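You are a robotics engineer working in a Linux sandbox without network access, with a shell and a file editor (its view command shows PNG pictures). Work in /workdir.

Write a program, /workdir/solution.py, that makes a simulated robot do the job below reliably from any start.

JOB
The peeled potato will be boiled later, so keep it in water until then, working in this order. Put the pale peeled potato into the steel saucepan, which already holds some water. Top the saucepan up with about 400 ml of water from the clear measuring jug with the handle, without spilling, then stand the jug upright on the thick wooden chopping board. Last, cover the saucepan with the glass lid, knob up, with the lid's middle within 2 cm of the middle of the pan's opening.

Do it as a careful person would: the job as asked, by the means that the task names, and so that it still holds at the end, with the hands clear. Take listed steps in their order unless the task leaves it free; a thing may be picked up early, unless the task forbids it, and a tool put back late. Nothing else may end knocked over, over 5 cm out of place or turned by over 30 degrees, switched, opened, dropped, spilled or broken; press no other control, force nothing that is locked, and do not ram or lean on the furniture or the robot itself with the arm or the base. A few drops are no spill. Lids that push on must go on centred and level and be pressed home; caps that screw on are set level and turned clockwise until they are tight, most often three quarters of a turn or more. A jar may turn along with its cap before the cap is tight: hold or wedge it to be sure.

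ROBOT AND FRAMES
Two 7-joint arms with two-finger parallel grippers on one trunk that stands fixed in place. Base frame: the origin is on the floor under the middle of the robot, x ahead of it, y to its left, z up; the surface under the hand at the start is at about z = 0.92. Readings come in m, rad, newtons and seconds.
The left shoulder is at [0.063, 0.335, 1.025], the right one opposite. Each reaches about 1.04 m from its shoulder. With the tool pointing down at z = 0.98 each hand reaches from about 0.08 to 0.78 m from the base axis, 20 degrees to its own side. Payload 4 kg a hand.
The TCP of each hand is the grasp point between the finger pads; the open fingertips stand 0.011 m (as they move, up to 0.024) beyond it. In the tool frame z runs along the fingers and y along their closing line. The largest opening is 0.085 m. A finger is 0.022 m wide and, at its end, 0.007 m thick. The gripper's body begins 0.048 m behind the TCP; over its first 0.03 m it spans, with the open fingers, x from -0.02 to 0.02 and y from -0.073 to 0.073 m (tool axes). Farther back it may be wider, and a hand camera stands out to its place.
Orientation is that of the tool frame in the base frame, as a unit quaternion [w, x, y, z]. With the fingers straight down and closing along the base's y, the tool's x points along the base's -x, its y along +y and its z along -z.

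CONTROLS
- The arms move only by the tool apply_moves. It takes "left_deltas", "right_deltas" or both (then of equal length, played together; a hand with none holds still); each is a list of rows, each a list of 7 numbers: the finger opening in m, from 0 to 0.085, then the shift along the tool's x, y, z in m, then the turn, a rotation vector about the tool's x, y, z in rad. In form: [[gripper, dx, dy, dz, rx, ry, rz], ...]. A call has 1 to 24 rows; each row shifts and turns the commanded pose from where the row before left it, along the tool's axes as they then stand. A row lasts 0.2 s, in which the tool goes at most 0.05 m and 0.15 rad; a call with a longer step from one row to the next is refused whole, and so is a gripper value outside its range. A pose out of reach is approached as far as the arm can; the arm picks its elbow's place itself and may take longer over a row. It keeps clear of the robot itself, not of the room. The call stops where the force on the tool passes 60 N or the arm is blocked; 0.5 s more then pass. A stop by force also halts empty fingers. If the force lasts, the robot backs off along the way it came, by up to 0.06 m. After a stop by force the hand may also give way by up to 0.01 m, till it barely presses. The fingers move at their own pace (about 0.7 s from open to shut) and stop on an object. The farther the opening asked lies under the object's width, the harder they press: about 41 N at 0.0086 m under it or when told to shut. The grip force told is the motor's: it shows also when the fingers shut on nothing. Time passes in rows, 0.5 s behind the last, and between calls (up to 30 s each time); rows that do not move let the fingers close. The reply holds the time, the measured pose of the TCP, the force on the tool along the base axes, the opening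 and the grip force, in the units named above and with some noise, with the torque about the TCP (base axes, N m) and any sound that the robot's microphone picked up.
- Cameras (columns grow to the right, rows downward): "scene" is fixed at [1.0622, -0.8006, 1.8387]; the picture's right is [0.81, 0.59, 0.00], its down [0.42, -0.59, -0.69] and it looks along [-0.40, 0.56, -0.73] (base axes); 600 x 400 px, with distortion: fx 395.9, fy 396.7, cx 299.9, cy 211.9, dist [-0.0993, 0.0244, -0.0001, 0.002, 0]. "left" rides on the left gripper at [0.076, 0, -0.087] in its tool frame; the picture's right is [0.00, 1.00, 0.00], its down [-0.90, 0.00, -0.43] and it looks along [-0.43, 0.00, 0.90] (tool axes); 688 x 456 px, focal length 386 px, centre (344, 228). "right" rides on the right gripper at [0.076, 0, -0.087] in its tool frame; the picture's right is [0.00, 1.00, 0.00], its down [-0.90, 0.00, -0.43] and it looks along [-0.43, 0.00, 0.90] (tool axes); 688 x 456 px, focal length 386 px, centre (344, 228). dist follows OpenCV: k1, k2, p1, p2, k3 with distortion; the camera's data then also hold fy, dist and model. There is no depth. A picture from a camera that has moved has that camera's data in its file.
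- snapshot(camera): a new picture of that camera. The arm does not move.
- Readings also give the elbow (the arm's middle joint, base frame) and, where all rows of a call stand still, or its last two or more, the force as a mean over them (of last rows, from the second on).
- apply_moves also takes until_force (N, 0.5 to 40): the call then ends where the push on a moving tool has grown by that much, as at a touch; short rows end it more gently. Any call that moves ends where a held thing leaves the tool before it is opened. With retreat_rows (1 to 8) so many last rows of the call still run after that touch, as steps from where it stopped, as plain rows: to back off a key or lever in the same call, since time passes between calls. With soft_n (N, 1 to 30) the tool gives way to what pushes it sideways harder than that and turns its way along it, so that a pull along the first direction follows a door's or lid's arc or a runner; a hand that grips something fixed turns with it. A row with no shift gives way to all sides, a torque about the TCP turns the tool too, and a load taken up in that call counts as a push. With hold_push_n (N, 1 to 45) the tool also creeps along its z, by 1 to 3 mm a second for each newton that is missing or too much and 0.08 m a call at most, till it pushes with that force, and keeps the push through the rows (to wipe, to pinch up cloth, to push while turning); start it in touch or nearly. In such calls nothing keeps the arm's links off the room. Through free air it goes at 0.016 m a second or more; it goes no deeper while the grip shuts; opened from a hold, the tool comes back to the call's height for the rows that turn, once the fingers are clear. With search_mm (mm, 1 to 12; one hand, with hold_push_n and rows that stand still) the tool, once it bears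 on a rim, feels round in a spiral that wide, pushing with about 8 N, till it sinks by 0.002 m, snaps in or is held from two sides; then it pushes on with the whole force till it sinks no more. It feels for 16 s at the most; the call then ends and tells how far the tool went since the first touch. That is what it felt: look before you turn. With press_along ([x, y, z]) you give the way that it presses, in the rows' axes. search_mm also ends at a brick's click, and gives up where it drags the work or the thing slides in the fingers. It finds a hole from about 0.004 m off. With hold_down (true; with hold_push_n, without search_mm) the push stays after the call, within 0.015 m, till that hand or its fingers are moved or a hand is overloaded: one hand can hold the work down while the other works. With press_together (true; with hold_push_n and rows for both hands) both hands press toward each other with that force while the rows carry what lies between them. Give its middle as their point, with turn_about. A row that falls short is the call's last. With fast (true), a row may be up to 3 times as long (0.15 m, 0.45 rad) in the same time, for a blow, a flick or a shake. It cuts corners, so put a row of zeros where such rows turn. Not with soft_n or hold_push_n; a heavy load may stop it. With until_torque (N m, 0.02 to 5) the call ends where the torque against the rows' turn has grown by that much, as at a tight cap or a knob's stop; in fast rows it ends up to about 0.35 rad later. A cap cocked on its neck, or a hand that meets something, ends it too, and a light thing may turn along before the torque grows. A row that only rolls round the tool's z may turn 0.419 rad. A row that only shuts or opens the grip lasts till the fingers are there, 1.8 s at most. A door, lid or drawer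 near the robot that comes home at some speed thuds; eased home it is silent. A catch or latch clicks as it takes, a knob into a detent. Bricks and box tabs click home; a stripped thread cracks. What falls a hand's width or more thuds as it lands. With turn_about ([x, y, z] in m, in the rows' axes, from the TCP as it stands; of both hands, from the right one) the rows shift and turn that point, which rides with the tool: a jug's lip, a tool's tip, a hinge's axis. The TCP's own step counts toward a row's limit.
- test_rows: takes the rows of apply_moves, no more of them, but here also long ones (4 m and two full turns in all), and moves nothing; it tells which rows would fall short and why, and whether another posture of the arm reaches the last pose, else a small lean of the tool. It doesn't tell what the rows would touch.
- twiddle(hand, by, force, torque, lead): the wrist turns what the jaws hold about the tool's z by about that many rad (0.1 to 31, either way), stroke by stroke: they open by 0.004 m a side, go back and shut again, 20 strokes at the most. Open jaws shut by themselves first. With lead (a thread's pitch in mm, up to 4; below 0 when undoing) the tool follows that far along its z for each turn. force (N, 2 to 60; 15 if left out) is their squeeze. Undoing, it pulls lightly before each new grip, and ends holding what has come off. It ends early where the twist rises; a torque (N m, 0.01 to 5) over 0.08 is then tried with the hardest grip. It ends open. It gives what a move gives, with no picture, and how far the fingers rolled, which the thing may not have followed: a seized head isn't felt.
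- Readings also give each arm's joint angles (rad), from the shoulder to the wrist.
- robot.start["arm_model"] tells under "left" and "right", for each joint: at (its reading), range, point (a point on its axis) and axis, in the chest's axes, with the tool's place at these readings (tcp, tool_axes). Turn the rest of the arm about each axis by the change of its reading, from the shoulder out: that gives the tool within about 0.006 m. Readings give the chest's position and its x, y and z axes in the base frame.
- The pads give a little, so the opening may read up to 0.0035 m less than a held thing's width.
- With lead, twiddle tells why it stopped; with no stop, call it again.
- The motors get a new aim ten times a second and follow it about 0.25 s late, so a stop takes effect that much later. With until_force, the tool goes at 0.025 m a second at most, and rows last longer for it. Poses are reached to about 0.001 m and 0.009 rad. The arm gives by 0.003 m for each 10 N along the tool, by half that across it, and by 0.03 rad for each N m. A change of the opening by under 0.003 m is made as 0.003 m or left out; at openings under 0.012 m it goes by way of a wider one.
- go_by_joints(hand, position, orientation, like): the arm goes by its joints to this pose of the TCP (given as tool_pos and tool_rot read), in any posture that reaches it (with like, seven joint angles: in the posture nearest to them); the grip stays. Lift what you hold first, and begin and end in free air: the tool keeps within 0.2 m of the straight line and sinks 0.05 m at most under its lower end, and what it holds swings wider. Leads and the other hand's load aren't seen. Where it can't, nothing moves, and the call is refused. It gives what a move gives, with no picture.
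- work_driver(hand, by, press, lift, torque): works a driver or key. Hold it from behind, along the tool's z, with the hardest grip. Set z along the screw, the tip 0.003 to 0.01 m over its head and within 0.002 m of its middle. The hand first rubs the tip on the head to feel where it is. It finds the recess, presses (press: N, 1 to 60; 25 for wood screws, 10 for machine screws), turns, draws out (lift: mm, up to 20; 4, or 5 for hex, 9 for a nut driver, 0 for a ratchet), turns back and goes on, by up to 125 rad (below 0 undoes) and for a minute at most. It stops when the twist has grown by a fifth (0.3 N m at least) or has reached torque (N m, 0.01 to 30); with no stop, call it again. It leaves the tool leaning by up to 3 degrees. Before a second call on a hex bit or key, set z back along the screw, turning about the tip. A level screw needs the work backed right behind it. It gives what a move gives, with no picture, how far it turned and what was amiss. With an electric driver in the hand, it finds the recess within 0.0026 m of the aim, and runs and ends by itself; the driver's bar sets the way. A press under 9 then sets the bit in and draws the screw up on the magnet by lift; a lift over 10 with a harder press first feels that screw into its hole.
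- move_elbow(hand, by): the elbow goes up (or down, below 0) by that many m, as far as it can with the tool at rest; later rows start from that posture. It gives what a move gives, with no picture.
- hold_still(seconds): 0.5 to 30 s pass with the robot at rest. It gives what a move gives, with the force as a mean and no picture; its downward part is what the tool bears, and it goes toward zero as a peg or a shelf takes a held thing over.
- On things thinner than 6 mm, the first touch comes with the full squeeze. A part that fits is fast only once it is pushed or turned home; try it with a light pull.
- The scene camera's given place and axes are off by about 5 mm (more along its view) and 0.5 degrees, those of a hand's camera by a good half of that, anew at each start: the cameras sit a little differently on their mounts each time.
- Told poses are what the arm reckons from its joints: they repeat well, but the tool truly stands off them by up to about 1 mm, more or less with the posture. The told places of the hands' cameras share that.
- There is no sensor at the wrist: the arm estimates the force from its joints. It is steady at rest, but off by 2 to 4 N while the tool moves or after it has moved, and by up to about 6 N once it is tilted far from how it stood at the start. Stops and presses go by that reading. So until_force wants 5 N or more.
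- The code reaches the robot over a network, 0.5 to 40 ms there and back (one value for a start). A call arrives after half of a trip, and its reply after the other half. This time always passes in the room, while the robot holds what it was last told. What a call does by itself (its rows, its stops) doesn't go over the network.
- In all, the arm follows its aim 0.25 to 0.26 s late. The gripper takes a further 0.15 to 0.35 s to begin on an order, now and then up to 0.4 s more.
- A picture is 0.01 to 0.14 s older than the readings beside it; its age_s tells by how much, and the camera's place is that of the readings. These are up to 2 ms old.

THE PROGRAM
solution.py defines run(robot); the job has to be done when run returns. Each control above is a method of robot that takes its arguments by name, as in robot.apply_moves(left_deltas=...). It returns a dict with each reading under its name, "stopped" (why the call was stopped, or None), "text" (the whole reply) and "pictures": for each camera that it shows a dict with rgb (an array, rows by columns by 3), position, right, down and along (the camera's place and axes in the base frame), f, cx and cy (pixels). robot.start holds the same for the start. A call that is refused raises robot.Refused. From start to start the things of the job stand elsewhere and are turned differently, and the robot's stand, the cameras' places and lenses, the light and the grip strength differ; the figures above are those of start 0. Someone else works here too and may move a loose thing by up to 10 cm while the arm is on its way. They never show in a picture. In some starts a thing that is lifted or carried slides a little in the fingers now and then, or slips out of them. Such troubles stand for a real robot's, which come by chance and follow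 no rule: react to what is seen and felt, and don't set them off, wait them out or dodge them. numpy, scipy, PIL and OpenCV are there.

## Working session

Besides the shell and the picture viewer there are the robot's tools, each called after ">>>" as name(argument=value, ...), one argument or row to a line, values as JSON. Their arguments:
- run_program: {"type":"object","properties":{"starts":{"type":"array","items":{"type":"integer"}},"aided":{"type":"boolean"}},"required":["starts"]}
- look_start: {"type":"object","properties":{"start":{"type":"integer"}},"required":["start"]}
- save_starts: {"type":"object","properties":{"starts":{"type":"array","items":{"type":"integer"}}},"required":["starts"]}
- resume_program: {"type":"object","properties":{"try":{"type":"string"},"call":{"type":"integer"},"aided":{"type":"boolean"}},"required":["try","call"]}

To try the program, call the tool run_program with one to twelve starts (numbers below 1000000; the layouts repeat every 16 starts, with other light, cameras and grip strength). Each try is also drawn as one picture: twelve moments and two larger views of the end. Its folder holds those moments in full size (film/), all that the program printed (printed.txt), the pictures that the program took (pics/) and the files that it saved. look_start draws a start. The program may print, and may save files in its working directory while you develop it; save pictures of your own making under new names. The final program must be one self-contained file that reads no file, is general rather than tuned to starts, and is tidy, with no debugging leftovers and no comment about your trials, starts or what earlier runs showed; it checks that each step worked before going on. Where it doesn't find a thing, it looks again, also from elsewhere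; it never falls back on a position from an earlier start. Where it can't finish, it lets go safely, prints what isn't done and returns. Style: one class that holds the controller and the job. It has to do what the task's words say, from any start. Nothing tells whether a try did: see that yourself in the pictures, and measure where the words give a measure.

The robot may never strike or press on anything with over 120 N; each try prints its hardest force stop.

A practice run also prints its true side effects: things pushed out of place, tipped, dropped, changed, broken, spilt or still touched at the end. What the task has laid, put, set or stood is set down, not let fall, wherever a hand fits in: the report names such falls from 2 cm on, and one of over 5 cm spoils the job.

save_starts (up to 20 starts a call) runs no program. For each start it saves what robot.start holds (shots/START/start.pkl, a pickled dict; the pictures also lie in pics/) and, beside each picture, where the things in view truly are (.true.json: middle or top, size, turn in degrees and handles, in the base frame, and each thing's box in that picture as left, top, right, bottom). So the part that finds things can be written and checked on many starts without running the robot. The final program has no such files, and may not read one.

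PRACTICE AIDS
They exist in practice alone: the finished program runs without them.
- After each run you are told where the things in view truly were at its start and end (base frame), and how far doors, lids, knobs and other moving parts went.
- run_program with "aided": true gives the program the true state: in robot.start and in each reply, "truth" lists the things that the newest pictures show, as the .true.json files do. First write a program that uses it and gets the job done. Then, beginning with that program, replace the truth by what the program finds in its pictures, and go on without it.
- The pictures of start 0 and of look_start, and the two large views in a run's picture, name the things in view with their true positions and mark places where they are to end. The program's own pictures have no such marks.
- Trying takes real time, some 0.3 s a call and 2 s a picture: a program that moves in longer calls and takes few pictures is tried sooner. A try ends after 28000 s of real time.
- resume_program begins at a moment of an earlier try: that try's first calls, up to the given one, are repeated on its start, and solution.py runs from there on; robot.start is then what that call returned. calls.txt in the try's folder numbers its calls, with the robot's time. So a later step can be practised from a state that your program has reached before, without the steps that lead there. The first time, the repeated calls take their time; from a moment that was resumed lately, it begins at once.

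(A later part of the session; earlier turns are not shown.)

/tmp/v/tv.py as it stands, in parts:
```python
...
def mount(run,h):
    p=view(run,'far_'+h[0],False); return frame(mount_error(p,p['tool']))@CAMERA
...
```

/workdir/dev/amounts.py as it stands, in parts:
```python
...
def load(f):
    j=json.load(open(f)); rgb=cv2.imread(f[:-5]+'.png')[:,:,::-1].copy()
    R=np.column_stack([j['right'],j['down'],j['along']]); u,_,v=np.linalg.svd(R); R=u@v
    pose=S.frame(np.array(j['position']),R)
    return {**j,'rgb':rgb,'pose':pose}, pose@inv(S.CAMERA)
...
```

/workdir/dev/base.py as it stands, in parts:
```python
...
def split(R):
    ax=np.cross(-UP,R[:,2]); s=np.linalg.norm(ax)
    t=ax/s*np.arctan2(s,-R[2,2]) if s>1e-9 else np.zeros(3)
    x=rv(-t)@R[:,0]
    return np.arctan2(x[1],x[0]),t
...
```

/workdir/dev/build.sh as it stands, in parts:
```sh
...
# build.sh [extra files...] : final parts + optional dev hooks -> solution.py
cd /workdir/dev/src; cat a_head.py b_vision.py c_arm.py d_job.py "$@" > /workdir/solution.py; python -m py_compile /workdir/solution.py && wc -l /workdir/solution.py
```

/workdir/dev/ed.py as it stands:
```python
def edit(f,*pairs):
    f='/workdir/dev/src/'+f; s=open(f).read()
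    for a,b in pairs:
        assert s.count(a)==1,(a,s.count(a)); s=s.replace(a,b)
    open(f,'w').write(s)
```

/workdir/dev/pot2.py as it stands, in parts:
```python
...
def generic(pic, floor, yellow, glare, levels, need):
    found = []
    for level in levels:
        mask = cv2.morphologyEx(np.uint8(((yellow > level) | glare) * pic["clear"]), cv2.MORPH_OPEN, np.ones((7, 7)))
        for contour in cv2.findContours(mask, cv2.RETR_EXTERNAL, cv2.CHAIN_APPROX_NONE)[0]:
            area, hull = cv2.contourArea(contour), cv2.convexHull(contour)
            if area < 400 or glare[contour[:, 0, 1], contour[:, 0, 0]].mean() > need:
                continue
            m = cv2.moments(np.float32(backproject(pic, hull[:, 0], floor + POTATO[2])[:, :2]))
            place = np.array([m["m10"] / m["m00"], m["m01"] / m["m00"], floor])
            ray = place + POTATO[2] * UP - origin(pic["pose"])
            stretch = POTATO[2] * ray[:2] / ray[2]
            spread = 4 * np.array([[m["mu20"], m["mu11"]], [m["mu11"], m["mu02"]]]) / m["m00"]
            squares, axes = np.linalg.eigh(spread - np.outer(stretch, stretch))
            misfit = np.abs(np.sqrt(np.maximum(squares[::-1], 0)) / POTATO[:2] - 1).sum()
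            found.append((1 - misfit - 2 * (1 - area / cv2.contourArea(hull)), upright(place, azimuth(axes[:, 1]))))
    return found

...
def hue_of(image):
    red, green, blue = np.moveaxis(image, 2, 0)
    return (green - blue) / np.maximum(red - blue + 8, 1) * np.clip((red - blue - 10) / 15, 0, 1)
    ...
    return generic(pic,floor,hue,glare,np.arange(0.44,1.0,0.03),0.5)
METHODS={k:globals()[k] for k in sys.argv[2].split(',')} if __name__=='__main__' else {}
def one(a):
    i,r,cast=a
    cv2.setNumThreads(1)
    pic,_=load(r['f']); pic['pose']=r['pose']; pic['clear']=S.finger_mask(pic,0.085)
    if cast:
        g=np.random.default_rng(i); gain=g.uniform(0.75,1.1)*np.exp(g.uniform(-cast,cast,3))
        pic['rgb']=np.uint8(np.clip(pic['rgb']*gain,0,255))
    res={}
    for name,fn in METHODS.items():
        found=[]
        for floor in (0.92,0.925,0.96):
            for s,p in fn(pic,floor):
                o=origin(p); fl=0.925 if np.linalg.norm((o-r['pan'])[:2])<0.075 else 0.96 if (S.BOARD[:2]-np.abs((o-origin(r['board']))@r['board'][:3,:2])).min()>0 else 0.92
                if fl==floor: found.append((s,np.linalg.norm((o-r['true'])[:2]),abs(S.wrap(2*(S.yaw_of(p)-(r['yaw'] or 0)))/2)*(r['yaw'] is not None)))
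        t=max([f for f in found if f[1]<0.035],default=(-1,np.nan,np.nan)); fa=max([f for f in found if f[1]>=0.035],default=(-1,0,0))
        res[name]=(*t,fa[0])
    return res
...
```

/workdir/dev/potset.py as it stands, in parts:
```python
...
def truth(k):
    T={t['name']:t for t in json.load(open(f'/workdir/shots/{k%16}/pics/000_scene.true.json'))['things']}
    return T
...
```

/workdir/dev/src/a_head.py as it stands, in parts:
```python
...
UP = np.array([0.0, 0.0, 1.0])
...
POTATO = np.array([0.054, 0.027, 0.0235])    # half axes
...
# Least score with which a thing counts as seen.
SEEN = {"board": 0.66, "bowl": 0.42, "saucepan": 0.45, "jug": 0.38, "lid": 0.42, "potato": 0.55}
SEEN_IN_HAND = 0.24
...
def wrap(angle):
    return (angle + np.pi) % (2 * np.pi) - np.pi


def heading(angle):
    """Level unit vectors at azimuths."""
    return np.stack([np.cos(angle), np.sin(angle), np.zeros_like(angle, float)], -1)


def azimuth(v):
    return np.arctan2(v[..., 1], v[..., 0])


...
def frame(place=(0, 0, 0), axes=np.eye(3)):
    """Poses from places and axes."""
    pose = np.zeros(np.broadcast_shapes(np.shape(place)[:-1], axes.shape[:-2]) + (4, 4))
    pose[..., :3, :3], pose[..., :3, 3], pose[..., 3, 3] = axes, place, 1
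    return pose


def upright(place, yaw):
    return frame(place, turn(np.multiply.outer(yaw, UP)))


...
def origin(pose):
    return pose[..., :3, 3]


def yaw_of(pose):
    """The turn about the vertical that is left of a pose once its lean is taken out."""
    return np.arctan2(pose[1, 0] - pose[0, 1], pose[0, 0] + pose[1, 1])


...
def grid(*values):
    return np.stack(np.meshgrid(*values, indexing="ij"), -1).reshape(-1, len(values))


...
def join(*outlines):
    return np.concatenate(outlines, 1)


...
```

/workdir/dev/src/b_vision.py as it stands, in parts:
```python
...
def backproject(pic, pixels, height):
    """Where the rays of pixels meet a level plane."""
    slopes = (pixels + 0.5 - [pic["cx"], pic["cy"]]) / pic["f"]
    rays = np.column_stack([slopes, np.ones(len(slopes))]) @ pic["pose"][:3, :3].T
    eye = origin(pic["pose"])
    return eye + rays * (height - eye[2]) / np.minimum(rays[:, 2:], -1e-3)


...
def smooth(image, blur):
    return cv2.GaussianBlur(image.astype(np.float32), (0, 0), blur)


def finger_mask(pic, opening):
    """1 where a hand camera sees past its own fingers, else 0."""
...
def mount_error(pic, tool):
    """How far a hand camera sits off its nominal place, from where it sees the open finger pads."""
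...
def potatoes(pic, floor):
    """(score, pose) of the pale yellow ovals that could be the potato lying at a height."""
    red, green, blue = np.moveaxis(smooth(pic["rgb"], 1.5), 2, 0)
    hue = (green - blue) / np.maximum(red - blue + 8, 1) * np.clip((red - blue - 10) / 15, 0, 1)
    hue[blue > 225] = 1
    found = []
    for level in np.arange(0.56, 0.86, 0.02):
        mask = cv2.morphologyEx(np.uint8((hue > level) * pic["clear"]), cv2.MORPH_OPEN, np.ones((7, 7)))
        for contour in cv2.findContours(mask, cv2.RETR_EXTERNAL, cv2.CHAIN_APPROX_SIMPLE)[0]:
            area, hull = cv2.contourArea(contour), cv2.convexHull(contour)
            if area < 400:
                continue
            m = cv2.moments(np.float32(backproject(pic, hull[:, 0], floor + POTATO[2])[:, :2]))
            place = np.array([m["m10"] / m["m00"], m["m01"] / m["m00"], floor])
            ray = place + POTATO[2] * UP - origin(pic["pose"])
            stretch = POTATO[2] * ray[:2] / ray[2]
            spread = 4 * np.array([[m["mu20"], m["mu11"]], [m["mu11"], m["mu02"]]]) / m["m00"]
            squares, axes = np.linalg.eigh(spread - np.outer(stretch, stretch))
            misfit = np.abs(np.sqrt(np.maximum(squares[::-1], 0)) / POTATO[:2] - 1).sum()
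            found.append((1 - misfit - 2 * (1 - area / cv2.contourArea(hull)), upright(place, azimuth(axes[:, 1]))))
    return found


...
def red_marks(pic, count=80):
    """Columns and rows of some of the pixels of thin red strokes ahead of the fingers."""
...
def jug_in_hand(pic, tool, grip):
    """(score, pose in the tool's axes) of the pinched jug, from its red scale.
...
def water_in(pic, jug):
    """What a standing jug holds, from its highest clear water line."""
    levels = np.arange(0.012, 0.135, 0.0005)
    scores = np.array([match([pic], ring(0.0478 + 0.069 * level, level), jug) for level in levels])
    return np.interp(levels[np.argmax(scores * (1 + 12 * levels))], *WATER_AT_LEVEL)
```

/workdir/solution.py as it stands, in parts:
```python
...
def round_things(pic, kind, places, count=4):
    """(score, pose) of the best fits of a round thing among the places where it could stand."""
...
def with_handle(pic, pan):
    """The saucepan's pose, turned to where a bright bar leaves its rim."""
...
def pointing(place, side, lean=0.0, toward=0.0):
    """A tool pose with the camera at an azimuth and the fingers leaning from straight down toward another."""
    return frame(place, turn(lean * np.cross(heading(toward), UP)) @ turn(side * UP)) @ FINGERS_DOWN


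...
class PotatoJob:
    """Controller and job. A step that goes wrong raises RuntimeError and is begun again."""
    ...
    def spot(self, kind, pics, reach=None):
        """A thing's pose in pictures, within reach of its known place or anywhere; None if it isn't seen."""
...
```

View /tmp/v/a.png

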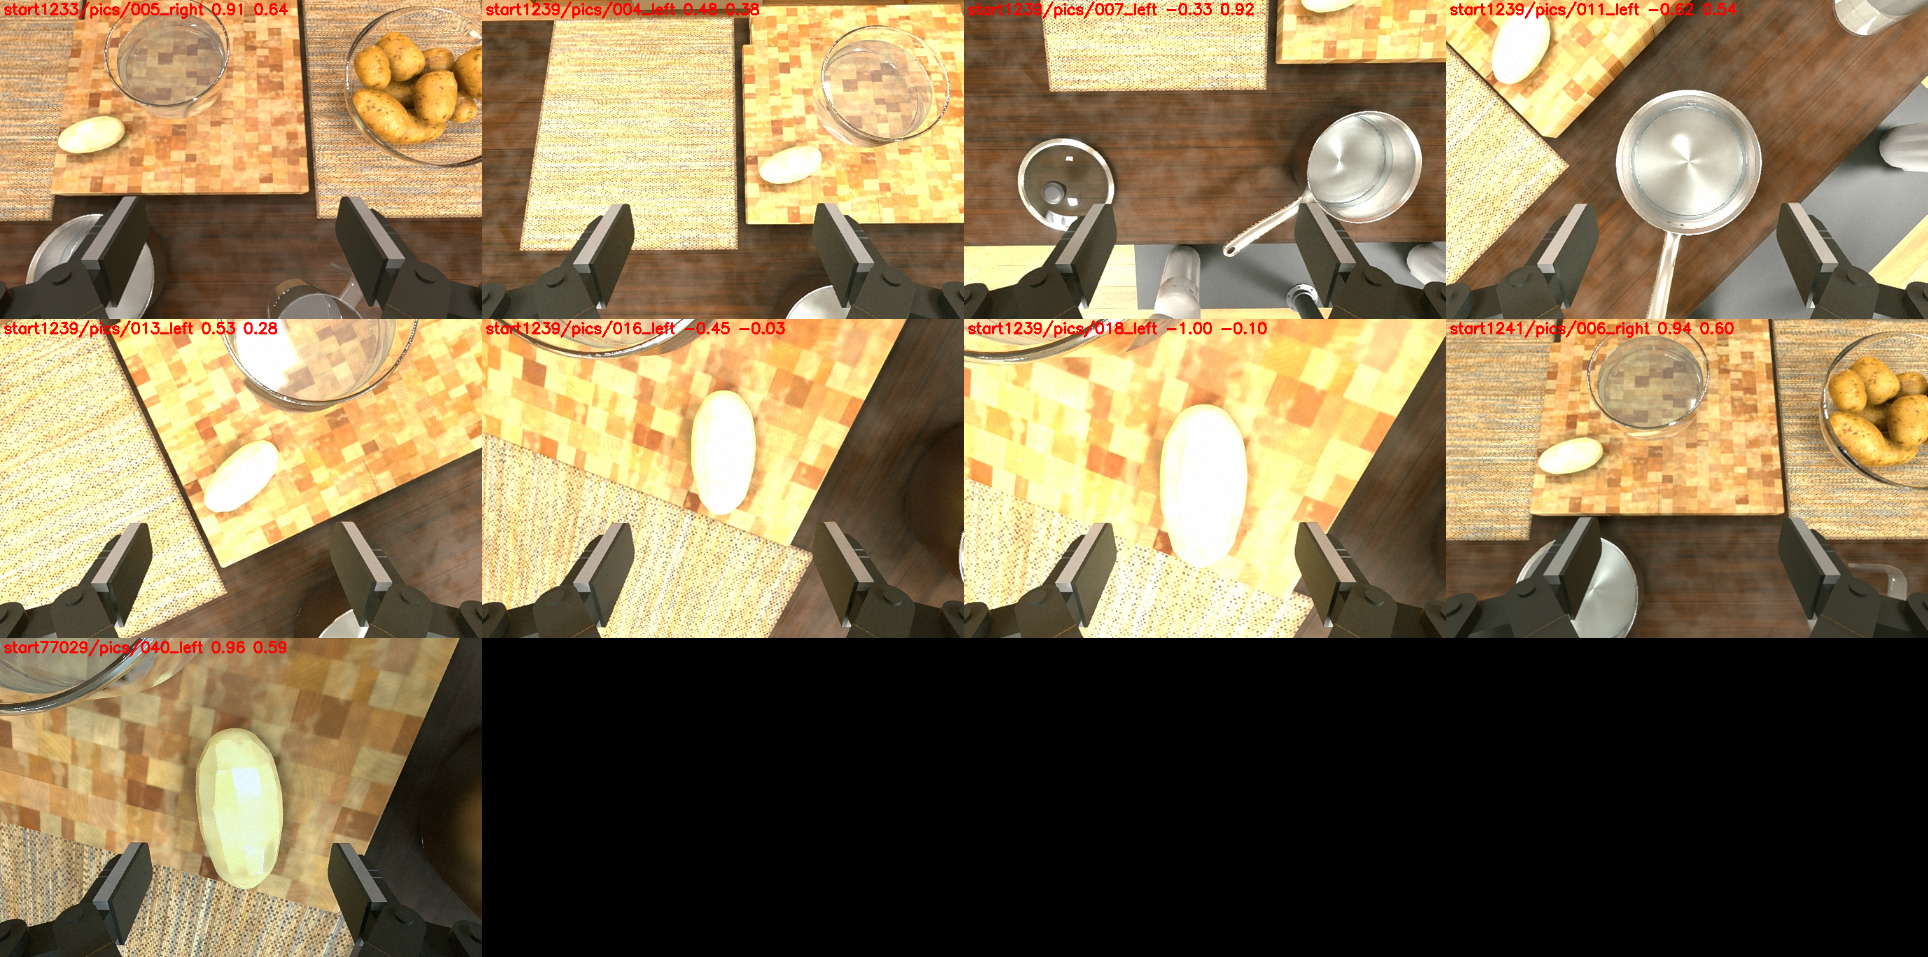

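```bash
cd /workdir && python - <<'E'
s=open('dev/pot2.py').read()
s=s.replace("METHODS={k","""def general(pic, floor, masks, glare, k_glare, k_oval):
    found = []
    for mask in masks:
        mask = cv2.morphologyEx(np.uint8(mask * pic["clear"]), cv2.MORPH_OPEN, np.ones((7, 7)))
        for contour in cv2.findContours(mask, cv2.RETR_EXTERNAL, cv2.CHAIN_APPROX_NONE)[0]:
            area, hull = cv2.contourArea(contour), cv2.convexHull(contour)
            if area < 400:
                continue
            m = cv2.moments(np.float32(backproject(pic, hull[:, 0], floor + POTATO[2])[:, :2]))
            place = np.array([m["m10"] / m["m00"], m["m01"] / m["m00"], floor])
            ray = place + POTATO[2] * UP - origin(pic["pose"])
            stretch = POTATO[2] * ray[:2] / ray[2]
            spread = 4 * np.array([[m["mu20"], m["mu11"]], [m["mu11"], m["mu02"]]]) / m["m00"]
            squares, axes = np.linalg.eigh(spread - np.outer(stretch, stretch))
            misfit = np.abs(np.sqrt(np.maximum(squares[::-1], 0)) / POTATO[:2] - 1).sum()
            oval = m["m00"] / (np.pi * np.sqrt(np.linalg.det(spread)))
            found.append((1 - misfit - 2 * (1 - area / cv2.contourArea(hull)) - k_oval * (1 - oval) - k_glare * glare[contour[:, 0, 1], contour[:, 0, 0]].mean(), upright(place, azimuth(axes[:, 1]))))
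    return found
def D(pic,floor,k=0.0):
    image=smooth(pic['rgb'],1.5); hue=hue_of(image); white=image[...,2]/image[...,1].max()
    masks=[(hue>l)|(white>w) for l in np.arange(0.56,0.86,0.02) for w in (0.75,0.88)]
    return general(pic,floor,masks,white>0.75,k,10)
def E(pic,floor):
    image=smooth(pic['rgb'],1.5); hue=hue_of(image); white=image[...,2]/image[...,1].max()
    masks=[(hue>l)|(white>0.76) for l in np.arange(0.56,0.99,0.03)]+[white>0.76]
    return general(pic,floor,masks,white>0.75,0,10)
def F(pic,floor):
    image=smooth(pic['rgb'],1.5); hue=hue_of(image); white=image[...,2]/image[...,1].max()
    masks=[(hue>l)|(white>0.76) for l in np.arange(0.5,0.9,0.025)]+[white>w for w in (0.6,0.7,0.8,0.9)]
    return general(pic,floor,masks,white>0.75,0,10)
METHODS={k""")
s=s.replace("g.uniform(0.75,1.1)","g.uniform(0.7,1.45)")
open('dev/pot2.py','w').write(s)
E
time python dev/pot2.py 0 D,E,F; time python dev/pot2.py 0.08 old,D,E,F
```

```text
D
  survey  n=178 true min/2/10/50% [0.81 0.89 0.9  0.92] missed 0 beaten 0 err50/max [2.5 6.7] yaw max 0.09 false max 0.55 n>.55 1/356
  above   n=107 true min/2/10/50% [0.52 0.91 0.92 0.94] missed 1 beaten 0 err50/max [1.6 7.2] yaw max 0.14 false max 0.52 n>.55 0/174
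  hover   n=168 true min/2/10/50% [0.75 0.91 0.93 0.94] missed 0 beaten 0 err50/max [1.6 4.7] yaw max 0.04 false max 0.07 n>.55 0/168
  grasp   n=84 true min/2/10/50% [0.63 0.7  0.77 0.84] missed 0 beaten 0 err50/max [2.7 8.4] yaw max 0.06 false max 0.04 n>.55 0/84
  pan     n=84 true min/2/10/50% [0.74 0.83 0.88 0.9 ] missed 0 beaten 0 err50/max [ 4.  10.4] yaw max 0.00 false max 0.08 n>.55 0/84
E
  survey  n=178 true min/2/10/50% [0.84 0.89 0.9  0.91] missed 0 beaten 0 err50/max [2.5 6.7] yaw max 0.05 false max 0.55 n>.55 1/356
  above   n=107 true min/2/10/50% [0.87 0.91 0.92 0.94] missed 0 beaten 0 err50/max [1.6 7. ] yaw max 0.04 false max 0.52 n>.55 0/174
  hover   n=168 true min/2/10/50% [-0.19  0.91  0.93  0.94] missed 1 beaten 0 err50/max [1.6 4.9] yaw max 0.04 false max 0.07 n>.55 0/168
  grasp   n=84 true min/2/10/50% [0.61 0.68 0.76 0.84] missed 0 beaten 0 err50/max [2.7 9. ] yaw max 0.07 false max 0.04 n>.55 0/84
  pan     n=84 true min/2/10/50% [0.42 0.59 0.7  0.9 ] missed 2 beaten 0 err50/max [3.9 9.1] yaw max 0.00 false max 0.47 n>.55 0/84
F
  survey  n=178 true min/2/10/50% [0.85 0.89 0.9  0.91] missed 0 beaten 0 err50/max [2.5 5.9] yaw max 0.05 false max 0.50 n>.55 0/356
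  above   n=107 true min/2/10/50% [0.84 0.9  0.92 0.94] missed 0 beaten 0 err50/max [1.6 7. ] yaw max 0.04 false max 0.55 n>.55 0/174
  hover   n=168 true min/2/10/50% [0.81 0.91 0.93 0.94] missed 0 beaten 0 err50/max [1.6 5.1] yaw max 0.04 false max 0.04 n>.55 0/168
  grasp   n=84 true min/2/10/50% [0.63 0.68 0.76 0.84] missed 0 beaten 0 err50/max [2.7 9. ] yaw max 0.07 false max 0.05 n>.55 0/84
  pan     n=84 true min/2/10/50% [0.6  0.63 0.7  0.9 ] missed 0 beaten 0 err50/max [3.8 9.3] yaw max 0.00 false max 0.47 n>.55 0/84
old
  survey  n=178 true min/2/10/50% [-1.   -1.   -0.24  0.92] missed 38 beaten 2 err50/max [ 2.8 13.8] yaw max 0.30 false max 0.90 n>.55 43/356
  above   n=107 true min/2/10/50% [-1.   -0.66  0.27  0.94] missed 16 beaten 3 err50/max [1.9 6.6] yaw max 0.11 false max 0.85 n>.55 34/174
  hover   n=168 true min/2/10/50% [-1.   -0.43  0.8   0.96] missed 11 beaten 0 err50/max [1.6 5.6] yaw max 0.12 false max 0.53 n>.55 0/168
  grasp   n=84 true min/2/10/50% [-1.16 -1.    0.48  0.89] missed 10 beaten 0 err50/max [2.6 9. ] yaw max 0.09 false max 0.51 n>.55 0/84
  pan     n=84 true min/2/10/50% [-1.13 -1.05  0.12  0.89] missed 12 beaten 2 err50/max [ 3.6 10.3] yaw max 0.00 false max 0.78 n>.55 5/84
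D
  survey  n=178 true min/2/10/50% [-1.    0.04  0.63  0.91] missed 17 beaten 0 err50/max [2.6 6.9] yaw max 0.07 false max 0.81 n>.55 15/356
  above   n=107 true min/2/10/50% [-1.1  -0.14  0.56  0.94] missed 11 beaten 0 err50/max [1.8 6.6] yaw max 0.09 false max 0.52 n>.55 0/174
  hover   n=168 true min/2/10/50% [-0.55  0.3   0.91  0.94] missed 6 beaten 0 err50/max [1.6 5.9] yaw max 0.06 false max 0.14 n>.55 0/168
  grasp   n=84 true min/2/10/50% [-1.4  -1.22  0.44  0.8 ] missed 11 beaten 0 err50/max [2.6 9.2] yaw max 0.07 false max 0.33 n>.55 0/84
  pan     n=84 true min/2/10/50% [-1.26 -1.11  0.11  0.88] missed 12 beaten 0 err50/max [3.5 9.9] yaw max 0.00 false max 0.51 n>.55 0/84
E
  survey  n=178 true min/2/10/50% [-0.57  0.15  0.63  0.91] missed 15 beaten 0 err50/max [2.6 6.8] yaw max 0.07 false max 0.81 n>.55 16/356
  above   n=107 true min/2/10/50% [-1.13 -0.1   0.81  0.94] missed 6 beaten 0 err50/max [1.7 7.2] yaw max 0.09 false max 0.51 n>.55 0/174
  hover   n=168 true min/2/10/50% [-4.95  0.    0.91  0.94] missed 6 beaten 0 err50/max [1.5 4.8] yaw max 0.04 false max 0.14 n>.55 0/168
  grasp   n=84 true min/2/10/50% [-1.43 -1.27  0.42  0.79] missed 11 beaten 0 err50/max [2.6 9.2] yaw max 0.07 false max 0.33 n>.55 0/84
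  pan     n=84 true min/2/10/50% [-3.28 -1.02  0.24  0.76] missed 16 beaten 0 err50/max [3.3 9.2] yaw max 0.00 false max 0.36 n>.55 0/84
F
  survey  n=178 true min/2/10/50% [0.67 0.75 0.85 0.91] missed 0 beaten 0 err50/max [2.6 6.8] yaw max 0.05 false max 0.81 n>.55 16/356
  above   n=107 true min/2/10/50% [0.47 0.65 0.9  0.94] missed 1 beaten 0 err50/max [1.8 6.7] yaw max 0.13 false max 0.57 n>.55 1/174
  hover   n=168 true min/2/10/50% [0.48 0.84 0.93 0.94] missed 1 beaten 0 err50/max [1.6 4.9] yaw max 0.04 false max 0.33 n>.55 0/168
  grasp   n=84 true min/2/10/50% [-0.07 -0.05  0.69  0.82] missed 4 beaten 0 err50/max [2.7 9.3] yaw max 0.07 false max 0.33 n>.55 0/84
  pan     n=84 true min/2/10/50% [-0.69  0.17  0.58  0.8 ] missed 8 beaten 0 err50/max [3.3 9.2] yaw max 0.00 false max 0.56 n>.55 1/84
real	1m0.951s
user	1m54.399s
sys	0m6.188s

real	1m25.378s
user	2m45.931s
sys	0m2.788s
```

```bash
cd /workdir && python - <<'E'
s=open('dev/pot2.py').read()
s=s.replace("METHODS={k","""def G(pic,floor,k=6,kg=0.0):
    image=smooth(pic['rgb'],1.5); hue=hue_of(image); white=image[...,2]/image[...,1].max()
    masks=[(hue>l)|(white>w) for l in np.arange(0.5,0.9,0.025) for w in (0.75,0.9)]+[white>w for w in (0.6,0.7,0.8,0.9)]
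    return general(pic,floor,masks,white>0.75,kg,k)
def H(pic,floor): return G(pic,floor,6,0.1)
def I(pic,floor):
    image=smooth(pic['rgb'],1.5); hue=hue_of(image); white=image[...,2]/image[...,1].max()
    masks=[(hue>l)|(white>w) for l in (*np.arange(0.54,0.9,0.025),np.inf) for w in (0.62,0.76,0.9)]
    return general(pic,floor,masks,white>0.75,0,6)
METHODS={k""")
open('dev/pot2.py','w').write(s)
E
time python dev/pot2.py 0 G,H,I; time python dev/pot2.py 0.08 G,H,I
```

```text
G
  survey  n=178 true min/2/10/50% [0.88 0.9  0.91 0.92] missed 0 beaten 0 err50/max [2.5 5.9] yaw max 0.05 false max 0.58 n>.55 3/356
  above   n=107 true min/2/10/50% [0.85 0.91 0.93 0.95] missed 0 beaten 0 err50/max [1.6 7. ] yaw max 0.04 false max 0.58 n>.55 5/174
  hover   n=168 true min/2/10/50% [0.82 0.92 0.94 0.95] missed 0 beaten 0 err50/max [1.6 5.1] yaw max 0.04 false max 0.14 n>.55 0/168
  grasp   n=84 true min/2/10/50% [0.71 0.74 0.81 0.87] missed 0 beaten 0 err50/max [2.7 9. ] yaw max 0.07 false max 0.15 n>.55 0/84
  pan     n=84 true min/2/10/50% [0.76 0.86 0.89 0.91] missed 0 beaten 0 err50/max [ 4.1 10.4] yaw max 0.00 false max 0.51 n>.55 0/84
H
  survey  n=178 true min/2/10/50% [0.84 0.9  0.91 0.92] missed 0 beaten 0 err50/max [2.5 5.9] yaw max 0.05 false max 0.58 n>.55 2/356
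  above   n=107 true min/2/10/50% [0.79 0.91 0.93 0.95] missed 0 beaten 0 err50/max [1.6 7. ] yaw max 0.08 false max 0.52 n>.55 0/174
  hover   n=168 true min/2/10/50% [0.72 0.92 0.94 0.95] missed 0 beaten 0 err50/max [1.6 5.1] yaw max 0.04 false max 0.14 n>.55 0/168
  grasp   n=84 true min/2/10/50% [0.7  0.74 0.8  0.87] missed 0 beaten 0 err50/max [2.7 9. ] yaw max 0.07 false max 0.15 n>.55 0/84
  pan     n=84 true min/2/10/50% [0.76 0.85 0.89 0.91] missed 0 beaten 0 err50/max [ 4.1 10.4] yaw max 0.00 false max 0.51 n>.55 0/84
I
  survey  n=178 true min/2/10/50% [0.85 0.9  0.91 0.93] missed 0 beaten 0 err50/max [2.4 6.9] yaw max 0.04 false max 0.55 n>.55 0/356
  above   n=107 true min/2/10/50% [0.88 0.92 0.93 0.95] missed 0 beaten 0 err50/max [1.6 6.8] yaw max 0.04 false max 0.57 n>.55 3/174
  hover   n=168 true min/2/10/50% [0.82 0.92 0.94 0.95] missed 0 beaten 0 err50/max [1.6 4.7] yaw max 0.04 false max 0.27 n>.55 0/168
  grasp   n=84 true min/2/10/50% [0.73 0.75 0.81 0.87] missed 0 beaten 0 err50/max [2.7 8.4] yaw max 0.05 false max 0.17 n>.55 0/84
  pan     n=84 true min/2/10/50% [0.76 0.85 0.89 0.91] missed 0 beaten 0 err50/max [ 4. 10.] yaw max 0.00 false max 0.57 n>.55 1/84
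G
  survey  n=178 true min/2/10/50% [0.69 0.76 0.87 0.92] missed 0 beaten 0 err50/max [2.6 6.8] yaw max 0.05 false max 0.83 n>.55 22/356
  above   n=107 true min/2/10/50% [0.49 0.71 0.91 0.94] missed 1 beaten 1 err50/max [1.8 6.7] yaw max 0.13 false max 0.60 n>.55 4/174
  hover   n=168 true min/2/10/50% [0.52 0.86 0.93 0.95] missed 1 beaten 0 err50/max [1.6 4.9] yaw max 0.04 false max 0.35 n>.55 0/168
  grasp   n=84 true min/2/10/50% [-0.01  0.05  0.73  0.86] missed 4 beaten 0 err50/max [2.7 9.3] yaw max 0.09 false max 0.40 n>.55 0/84
  pan     n=84 true min/2/10/50% [-0.63  0.56  0.68  0.9 ] missed 2 beaten 0 err50/max [ 3.6 10.1] yaw max 0.00 false max 0.58 n>.55 1/84
H
  survey  n=178 true min/2/10/50% [0.69 0.76 0.87 0.92] missed 0 beaten 0 err50/max [2.6 6.8] yaw max 0.05 false max 0.83 n>.55 21/356
  above   n=107 true min/2/10/50% [0.48 0.65 0.88 0.94] missed 1 beaten 0 err50/max [1.8 6.7] yaw max 0.13 false max 0.60 n>.55 2/174
  hover   n=168 true min/2/10/50% [0.51 0.82 0.92 0.95] missed 1 beaten 0 err50/max [1.6 4.9] yaw max 0.04 false max 0.35 n>.55 0/168
  grasp   n=84 true min/2/10/50% [-0.01  0.05  0.72  0.85] missed 4 beaten 0 err50/max [2.7 9.3] yaw max 0.09 false max 0.40 n>.55 0/84
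  pan     n=84 true min/2/10/50% [-0.63  0.51  0.68  0.9 ] missed 3 beaten 0 err50/max [ 3.6 10.1] yaw max 0.00 false max 0.58 n>.55 1/84
I
  survey  n=178 true min/2/10/50% [0.55 0.64 0.85 0.93] missed 1 beaten 0 err50/max [2.6 6.9] yaw max 0.05 false max 0.85 n>.55 19/356
  above   n=107 true min/2/10/50% [0.3  0.51 0.88 0.95] missed 3 beaten 1 err50/max [1.7 6.6] yaw max 0.13 false max 0.56 n>.55 2/174
  hover   n=168 true min/2/10/50% [0.39 0.75 0.93 0.95] missed 2 beaten 0 err50/max [1.6 5.1] yaw max 0.04 false max 0.23 n>.55 0/168
  grasp   n=84 true min/2/10/50% [-1.21 -0.34  0.67  0.86] missed 5 beaten 0 err50/max [ 2.7 11.2] yaw max 0.15 false max 0.40 n>.55 0/84
  pan     n=84 true min/2/10/50% [-0.83  0.18  0.6   0.89] missed 7 beaten 0 err50/max [ 3.5 10.1] yaw max 0.00 false max 0.57 n>.55 1/84
real	1m41.000s
user	3m9.076s
sys	0m10.741s

real	2m21.219s
user	4m35.644s
sys	0m2.979s
```

```bash
cd /workdir/dev && python - <<'E'
from ed import edit
edit('b_vision.py',
('''    """(score, pose) of the pale yellow ovals that could be the potato lying at a height."""
    red, green, blue = np.moveaxis(smooth(pic["rgb"], 1.5), 2, 0)
    hue = (green - blue) / np.maximum(red - blue + 8, 1) * np.clip((red - blue - 10) / 15, 0, 1)
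    hue[blue > 225] = 1
    found = []
    for level in np.arange(0.56, 0.86, 0.02):
        mask = cv2.morphologyEx(np.uint8((hue > level) * pic["clear"]), cv2.MORPH_OPEN, np.ones((7, 7)))
''','''    """(score, pose) of the ovals, pale yellow or burnt out to white, that could be the potato lying at a height."""
    red, green, blue = np.moveaxis(smooth(pic["rgb"], 1.5), 2, 0)
    yellow = (green - blue) / np.maximum(red - blue + 8, 1) * np.clip((red - blue - 10) / 15, 0, 1)
    white = blue / green.max()
    masks = [(yellow > level) | (white > glare) for level, glare in grid(np.arange(0.5, 0.9, 0.025), [0.75, 0.9])]
    masks += [white > glare for glare in (0.6, 0.7, 0.8, 0.9)]
    found = []
    for mask in masks:
        mask = cv2.morphologyEx(np.uint8(mask * pic["clear"]), cv2.MORPH_OPEN, np.ones((7, 7)))
'''),
('''            found.append((1 - misfit - 2 * (1 - area / cv2.contourArea(hull)), upright(place, azimuth(axes[:, 1]))))
''','''            dents = 1 - area / cv2.contourArea(hull)
            corners = 1 - m["m00"] / (np.pi * np.sqrt(np.linalg.det(spread)))
            found.append((1 - misfit - 2 * dents - 6 * corners, upright(place, azimuth(axes[:, 1]))))
'''))
edit('a_head.py',('"potato": 0.55}','"potato": 0.6}'))
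E
./build.sh; cd ..; awk 'length>120' solution.py; python dev/pot2.py 0 old
cat > dev/stress.py <<'E'
import sys, glob, os, json, pickle
sys.path.insert(0,'/workdir'); sys.path.insert(0,'/workdir/dev')
import solution as S, numpy as np, cv2
from numpy.linalg import inv
from amounts import load
from potset import truth
from multiprocessing import Pool
CAST=float(sys.argv[1])
a=np.radians(-40); G=inv(S.pointing(0.0558*S.heading(a)+0.114*S.UP,a-np.pi/2,np.radians(4),a+np.pi))
def one(d):
    cv2.setNumThreads(1)
    k=int(d.split('start')[1]); T=truth(k); g=np.random.default_rng(k); mount={}; gain={}; res={}
    def get(f,h,op=0.085):
        pic,tool=load(f); pic['rgb']=np.uint8(np.clip(pic['rgb']*gain[h],0,255)); pic['pose']=tool@mount.get(h,S.CAMERA); pic['clear']=S.finger_mask(pic,op); return pic,tool
    for h in ('left','right'):
        gain[h]=g.uniform(0.7,1.35)*np.exp(g.uniform(-CAST,CAST,3)) if CAST else 1
        p0,t0=get(d+f'/pics/000_{h}.json',h); mount[h]=S.frame(S.mount_error(p0,t0))@S.CAMERA
    fs=[f for f in sorted(glob.glob(d+'/pics/*t.json')) if os.path.basename(f)[:3]!='000']
    hand=lambda f:'left' if 'left' in os.path.basename(f) else 'right'
    pics=[get(f,hand(f))[0] for f in fs[:4]]
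    J=S.PotatoJob.__new__(S.PotatoJob); J.known={}
    pan=np.array(T['saucepan']['centre'])-0.083*S.heading(np.radians(T['saucepan']['yaw']))
    jug=np.array(T['measuring jug']['centre'])-0.017*S.heading(np.radians(T['measuring jug']['yaw']))
    true={'board':T['chopping board']['centre'],'saucepan':pan,'jug':jug,'lid':T['saucepan lid']['centre'],'potato':T['peeled potato']['centre']}
    for kind in ("board","bowl","saucepan","jug","lid","potato"):
        p=J.spot(kind,pics)
        if p is not None: J.known[kind]=p
        if kind!='bowl': res[kind]=None if p is None else round(1000*np.linalg.norm((S.origin(p)-true[kind])[:2]))
        else: res[kind]=p is not None
    if 'saucepan' in J.known: res['panyaw']=round(np.degrees(S.wrap(S.yaw_of(J.known['saucepan'])-np.radians(T['saucepan']['yaw']))))
    sc=[]; water=[]
    for f in fs:
        if hand(f)!='right': continue
        pic,tool=get(f,'right')
        t=S.origin(pic['pose'])+0.42*pic['pose'][:3,2]
        if 'jug' in J.known and np.linalg.norm(t-S.origin(J.known['jug']))<0.02 and not sc:
            p=J.spot('jug',[pic],0.14)
            water.append(None if p is None else round(S.water_in(pic,p)))
        raw=load(f)[0]; raw['pose']=pic['pose']
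        if water and S.origin(tool)[2]<1.21 and S.red_marks(raw).shape[1]>5 and len(sc)<8:
            s0,g0=S.jug_in_hand(raw,tool,G)
            if s0>0.24 and (S.origin(g0)-S.origin(G))[2]<0.045: sc.append(round(S.jug_in_hand(pic,tool,G)[0],2) if CAST else round(s0,2))
    return f"{os.path.basename(d)} {np.round(np.mean(gain['right']),2)} {res} water {water} inhand {' '.join(map(str,sc))}"
if __name__=='__main__':
    ds=[d for p in sys.argv[2:] for d in sorted(glob.glob(f'/workdir/runs/{p}_start*'))]
    with Pool(2) as P:
        for r in P.imap(one,ds): print(r,flush=True)
E
time python dev/stress.py 0.06 029 030 031
```

```text
1030 /workdir/solution.py
old
  survey  n=178 true min/2/10/50% [0.88 0.9  0.91 0.92] missed 0 beaten 0 err50/max [2.5 5.9] yaw max 0.05 false max 0.58 n>.55 3/356
  above   n=107 true min/2/10/50% [0.85 0.91 0.93 0.95] missed 0 beaten 0 err50/max [1.6 7. ] yaw max 0.04 false max 0.58 n>.55 5/174
  hover   n=168 true min/2/10/50% [0.82 0.92 0.94 0.95] missed 0 beaten 0 err50/max [1.6 5.1] yaw max 0.04 false max 0.14 n>.55 0/168
  grasp   n=84 true min/2/10/50% [0.71 0.74 0.81 0.87] missed 0 beaten 0 err50/max [2.7 9. ] yaw max 0.07 false max 0.15 n>.55 0/84
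  pan     n=84 true min/2/10/50% [0.76 0.86 0.89 0.91] missed 0 beaten 0 err50/max [ 4.1 10.4] yaw max 0.00 false max 0.51 n>.55 0/84
029_start3000 0.89 {'board': 1, 'bowl': True, 'saucepan': 1, 'jug': 2, 'lid': 1, 'potato': 2, 'panyaw': -159} water [540, 540] inhand 0.44 0.37 0.38 0.39 0.4 0.34 0.36 0.35
029_start3001 0.74 {'board': 4, 'bowl': True, 'saucepan': 4, 'jug': 4, 'lid': 3, 'potato': 5, 'panyaw': -136} water [507, 507] inhand 0.46 0.46 0.47 0.33 0.37 0.29 0.37 0.29
029_start3002 0.83 {'board': 4, 'bowl': True, 'saucepan': 1, 'jug': 2, 'lid': 1, 'potato': 4, 'panyaw': -136} water [481, 481] inhand 0.41 0.48 0.44 0.42 0.37 0.4 0.36 0.27
029_start3003 0.81 {'board': 1, 'bowl': True, 'saucepan': 2, 'jug': 2, 'lid': 3, 'potato': 1, 'panyaw': 156} water [485, 485] inhand 0.45 0.4 0.42 0.39 0.39 0.37 0.38 0.3
029_start3004 0.86 {'board': 1, 'bowl': True, 'saucepan': 4, 'jug': 5, 'lid': 3, 'potato': 4, 'panyaw': 102} water [549, 549] inhand 0.51 0.45 0.46 0.31 0.33 0.34 0.34 0.5
029_start3005 1.26 {'board': 2, 'bowl': True, 'saucepan': 1, 'jug': 4, 'lid': 1, 'potato': 2, 'panyaw': 16} water [582, 582] inhand 0.42 0.38 0.35 0.34 0.33 0.37 0.36 0.4
029_start3006 0.77 {'board': 6, 'bowl': True, 'saucepan': 2, 'jug': 1, 'lid': 2, 'potato': 3, 'panyaw': -132} water [531, 531] inhand 0.4 0.41 0.44 0.37 0.31 0.34 0.39 0.36
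029_start3007 0.93 {'board': 1, 'bowl': True, 'saucepan': 2, 'jug': 2, 'lid': 3, 'potato': 1, 'panyaw': -136} water [526, 526] inhand 0.46 0.45 0.44 0.41 0.34 0.38 0.37 0.34
029_start3008 0.75 {'board': 1, 'bowl': True, 'saucepan': 1, 'jug': 3, 'lid': 1, 'potato': 3, 'panyaw': -132} water [512, 512] inhand 0.4 0.42 0.42 0.43 0.26 0.31 0.36 0.34
029_start3009 0.88 {'board': 14, 'bowl': True, 'saucepan': 3, 'jug': 3, 'lid': 2, 'potato': 4, 'panyaw': -124} water [559, 554] inhand 0.39 0.43 0.41 0.45 0.37 0.35 0.34 0.4
029_start3010 1.01 {'board': 9, 'bowl': True, 'saucepan': 2, 'jug': 4, 'lid': 1, 'potato': 2, 'panyaw': -124} water [573, 573] inhand 0.41 0.41 0.41 0.37 0.39 0.3 0.4 0.36
029_start3011 1.0 {'board': 4, 'bowl': True, 'saucepan': 4, 'jug': 1, 'lid': 4, 'potato': 5, 'panyaw': -2} water [559, 559] inhand 0.41 0.4 0.41 0.4 0.39 0.37 0.36 0.37
030_start3012 1.17 {'board': 10, 'bowl': True, 'saucepan': 2, 'jug': 3, 'lid': 1, 'potato': 2, 'panyaw': 0} water [494, 490] inhand 0.41 0.45 0.47 0.47 0.41 0.2 0.27 0.45
030_start3013 1.12 {'board': 2, 'bowl': True, 'saucepan': 2, 'jug': 1, 'lid': 2, 'potato': 3, 'panyaw': 156} water [473, 473] inhand 0.43 0.44 0.43 0.34 0.33 0.37 0.32 0.23
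030_start3014 0.86 {'board': 1, 'bowl': True, 'saucepan': 2, 'jug': 2, 'lid': 1, 'potato': 1, 'panyaw': -130} water [535, 535] inhand 0.46 0.48 0.46 0.38 0.34 0.32 0.28 0.3
030_start3015 1.08 {'board': 10, 'bowl': True, 'saucepan': 3, 'jug': 2, 'lid': 2, 'potato': 1, 'panyaw': -62} water [521, 517] inhand 0.37 0.47 0.4 0.39 0.32 0.35 0.3 0.31
030_start3016 1.24 {'board': 5, 'bowl': True, 'saucepan': 2, 'jug': 4, 'lid': 3, 'potato': 0, 'panyaw': -159} water [545, 540] inhand 0.43 0.43 0.35 0.37 0.38 0.35 0.34 0.35
030_start3017 1.34 {'board': 0, 'bowl': True, 'saucepan': 1, 'jug': 2, 'lid': 2, 'potato': 1, 'panyaw': -136} water [577, 577] inhand 0.41 0.43 0.41 0.42 0.29 0.26 0.23 0.2
030_start3018 0.78 {'board': 0, 'bowl': True, 'saucepan': 1, 'jug': 2, 'lid': 2, 'potato': 3, 'panyaw': -136} water [582, 582] inhand 0.39 0.39 0.4 0.36 0.35 0.27 0.33 0.39
030_start3019 1.13 {'board': 1, 'bowl': True, 'saucepan': 2, 'jug': 3, 'lid': 1, 'potato': 1, 'panyaw': 154} water [568, 568] inhand 0.44 0.43 0.39 0.4 0.3 0.3 0.4 0.33
030_start3020 1.29 {'board': 10, 'bowl': True, 'saucepan': 0, 'jug': 6, 'lid': 1, 'potato': 1, 'panyaw': 102} water [464, 464] inhand 0.46 0.47 0.47 0.34 0.34 0.25 0.28 0.36
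030_start3021 0.84 {'board': 2, 'bowl': True, 'saucepan': 1, 'jug': 2, 'lid': 1, 'potato': 3, 'panyaw': 16} water [521, 521] inhand 0.38 0.41 0.39 0.44 0.41 0.32 0.43 0.39
030_start3022 0.87 {'board': 3, 'bowl': True, 'saucepan': 1, 'jug': 3, 'lid': 1, 'potato': 3, 'panyaw': -132} water [481, 481] inhand 0.44 0.44 0.45 0.44 0.33 0.34 0.34 0.35
030_start3023 1.25 {'board': 1, 'bowl': True, 'saucepan': 1, 'jug': 3, 'lid': 0, 'potato': 0, 'panyaw': -136} water [549, 545] inhand 0.46 0.43 0.41 0.36 0.35 0.27 0.29 0.28
031_start77024 1.05 {'board': 3, 'bowl': True, 'saucepan': 3, 'jug': 4, 'lid': 2, 'potato': 1, 'panyaw': -134} water [473, 477] inhand 0.41 0.42 0.39 0.42 0.32 0.34 0.32 0.29
031_start77025 0.82 {'board': 1, 'bowl': True, 'saucepan': 1, 'jug': 1, 'lid': 1, 'potato': 2, 'panyaw': -124} water [485, 485] inhand 0.42 0.38 0.4 0.39 0.39 0.31 0.39 0.34
031_start77026 0.82 {'board': 2, 'bowl': True, 'saucepan': 0, 'jug': 3, 'lid': 4, 'potato': 1, 'panyaw': -126} water [582, 587] inhand 0.43 0.46 0.41 0.41 0.37 0.32 0.34 0.37
031_start77027 1.04 {'board': 1, 'bowl': True, 'saucepan': 2, 'jug': 3, 'lid': 3, 'potato': 2, 'panyaw': -2} water [531, 535] inhand 0.32 0.37 0.4 0.39 0.4 0.32 0.3 0.27
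031_start77028 0.88 {'board': 3, 'bowl': True, 'saucepan': 3, 'jug': 2, 'lid': 1, 'potato': 2, 'panyaw': 0} water [549, 549] inhand 0.45 0.38 0.41 0.35 0.34 0.27 0.35 0.33
031_start77029 1.19 {'board': 3, 'bowl': True, 'saucepan': 0, 'jug': 1, 'lid': 2, 'potato': 3, 'panyaw': 156} water [477, 481] inhand 0.46 0.48 0.49 0.29 0.3 0.24 0.2 0.15
031_start77030 0.88 {'board': 4, 'bowl': True, 'saucepan': 3, 'jug': 0, 'lid': 2, 'potato': 4, 'panyaw': -130} water [481, 477] inhand 0.44 0.48 0.45 0.39 0.37 0.45 0.35 0.29
031_start77031 0.79 {'board': 15, 'bowl': True, 'saucepan': 2, 'jug': 1, 'lid': 4, 'potato': 2, 'panyaw': -84} water [535, 540] inhand 0.42 0.41 0.44 0.37 0.38 0.35 0.35 0.32
031_start77032 1.24 {'board': 2, 'bowl': True, 'saucepan': 1, 'jug': 1, 'lid': 4, 'potato': 1, 'panyaw': -159} water [573, 577] inhand 0.42 0.39 0.39 0.4 0.35 0.39 0.36 0.4
031_start77033 1.31 {'board': 4, 'bowl': True, 'saucepan': 2, 'jug': 5, 'lid': 2, 'potato': 6, 'panyaw': -136} water [468, 468] inhand 0.53 0.47 0.48 0.4 0.35 0.3 0.29 0.24
031_start77034 0.7 {'board': 2, 'bowl': True, 'saucepan': 2, 'jug': 2, 'lid': 3, 'potato': 1, 'panyaw': -136} water [498, 503] inhand 0.45 0.44 0.46 0.4 0.35 0.31 0.39 0.34
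031_start77035 1.01 {'board': 6, 'bowl': True, 'saucepan': 6, 'jug': 5, 'lid': 2, 'potato': 4, 'panyaw': 120} water [468, 468] inhand 0.43 0.44 0.47 0.4 0.39 0.38 0.35 0.34
real	3m23.107s
user	6m17.322s
sys	0m21.134s
```

```bash
cd /workdir && cat > dev/panyaw.py <<'E'
import sys, glob, os
sys.path.insert(0,'/workdir'); sys.path.insert(0,'/workdir/dev')
import solution as S, numpy as np, cv2
from amounts import load
from potset import truth
from multiprocessing import Pool
def one(d):
    cv2.setNumThreads(1)
    k=int(d.split('start')[1]); T=truth(k); g=np.random.default_rng(k)
    yaw=np.radians(T['saucepan']['yaw']); pan=np.array(T['saucepan']['centre'])-0.083*S.heading(yaw); pan[2]=0.92
    out=[]
    for f in sorted(glob.glob(d+'/pics/*t.json')):
        if os.path.basename(f)[:3]=='000': continue
        pic,tool=load(f); pic['clear']=S.finger_mask(pic,0.085)
        if np.linalg.norm(S.origin(pic['pose'])+0.42*pic['pose'][:3,2]-pan)<0.025:
            for gain in (1,g.uniform(0.7,1.35)*np.exp(g.uniform(-.06,.06,3))):
                p={**pic,'rgb':np.uint8(np.clip(pic['rgb']*gain,0,255))}
                pl=S.grid(pan[0]+np.arange(-.02,.02,.004),pan[1]+np.arange(-.02,.02,.004),0.92)
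                s,P=max(S.round_things(p,'saucepan',pl,1),key=lambda i:i[0])
                out.append((os.path.basename(d),os.path.basename(f),s,np.degrees(S.wrap(S.yaw_of(S.with_handle(p,P))-yaw))))
    return out
if __name__=='__main__':
    ds=[d for p in sys.argv[1:] for d in sorted(glob.glob(f'/workdir/runs/{p}_start*'))]
    with Pool(2) as P: R=sum(P.map(one,ds),[])
    print(len(R),np.percentile([r[2] for r in R],[0,5,50]),np.percentile([abs(r[3]) for r in R],[50,95,100]))
    for r in R:
        if abs(r[3])>5: print(r)
E
time python dev/panyaw.py 019 021 022 023 029 030 031
```

```text
910 [0.30970092 0.39545785 0.67286586] [2. 4. 4.]
real	0m39.989s
user	1m11.278s
sys	0m3.025s
```

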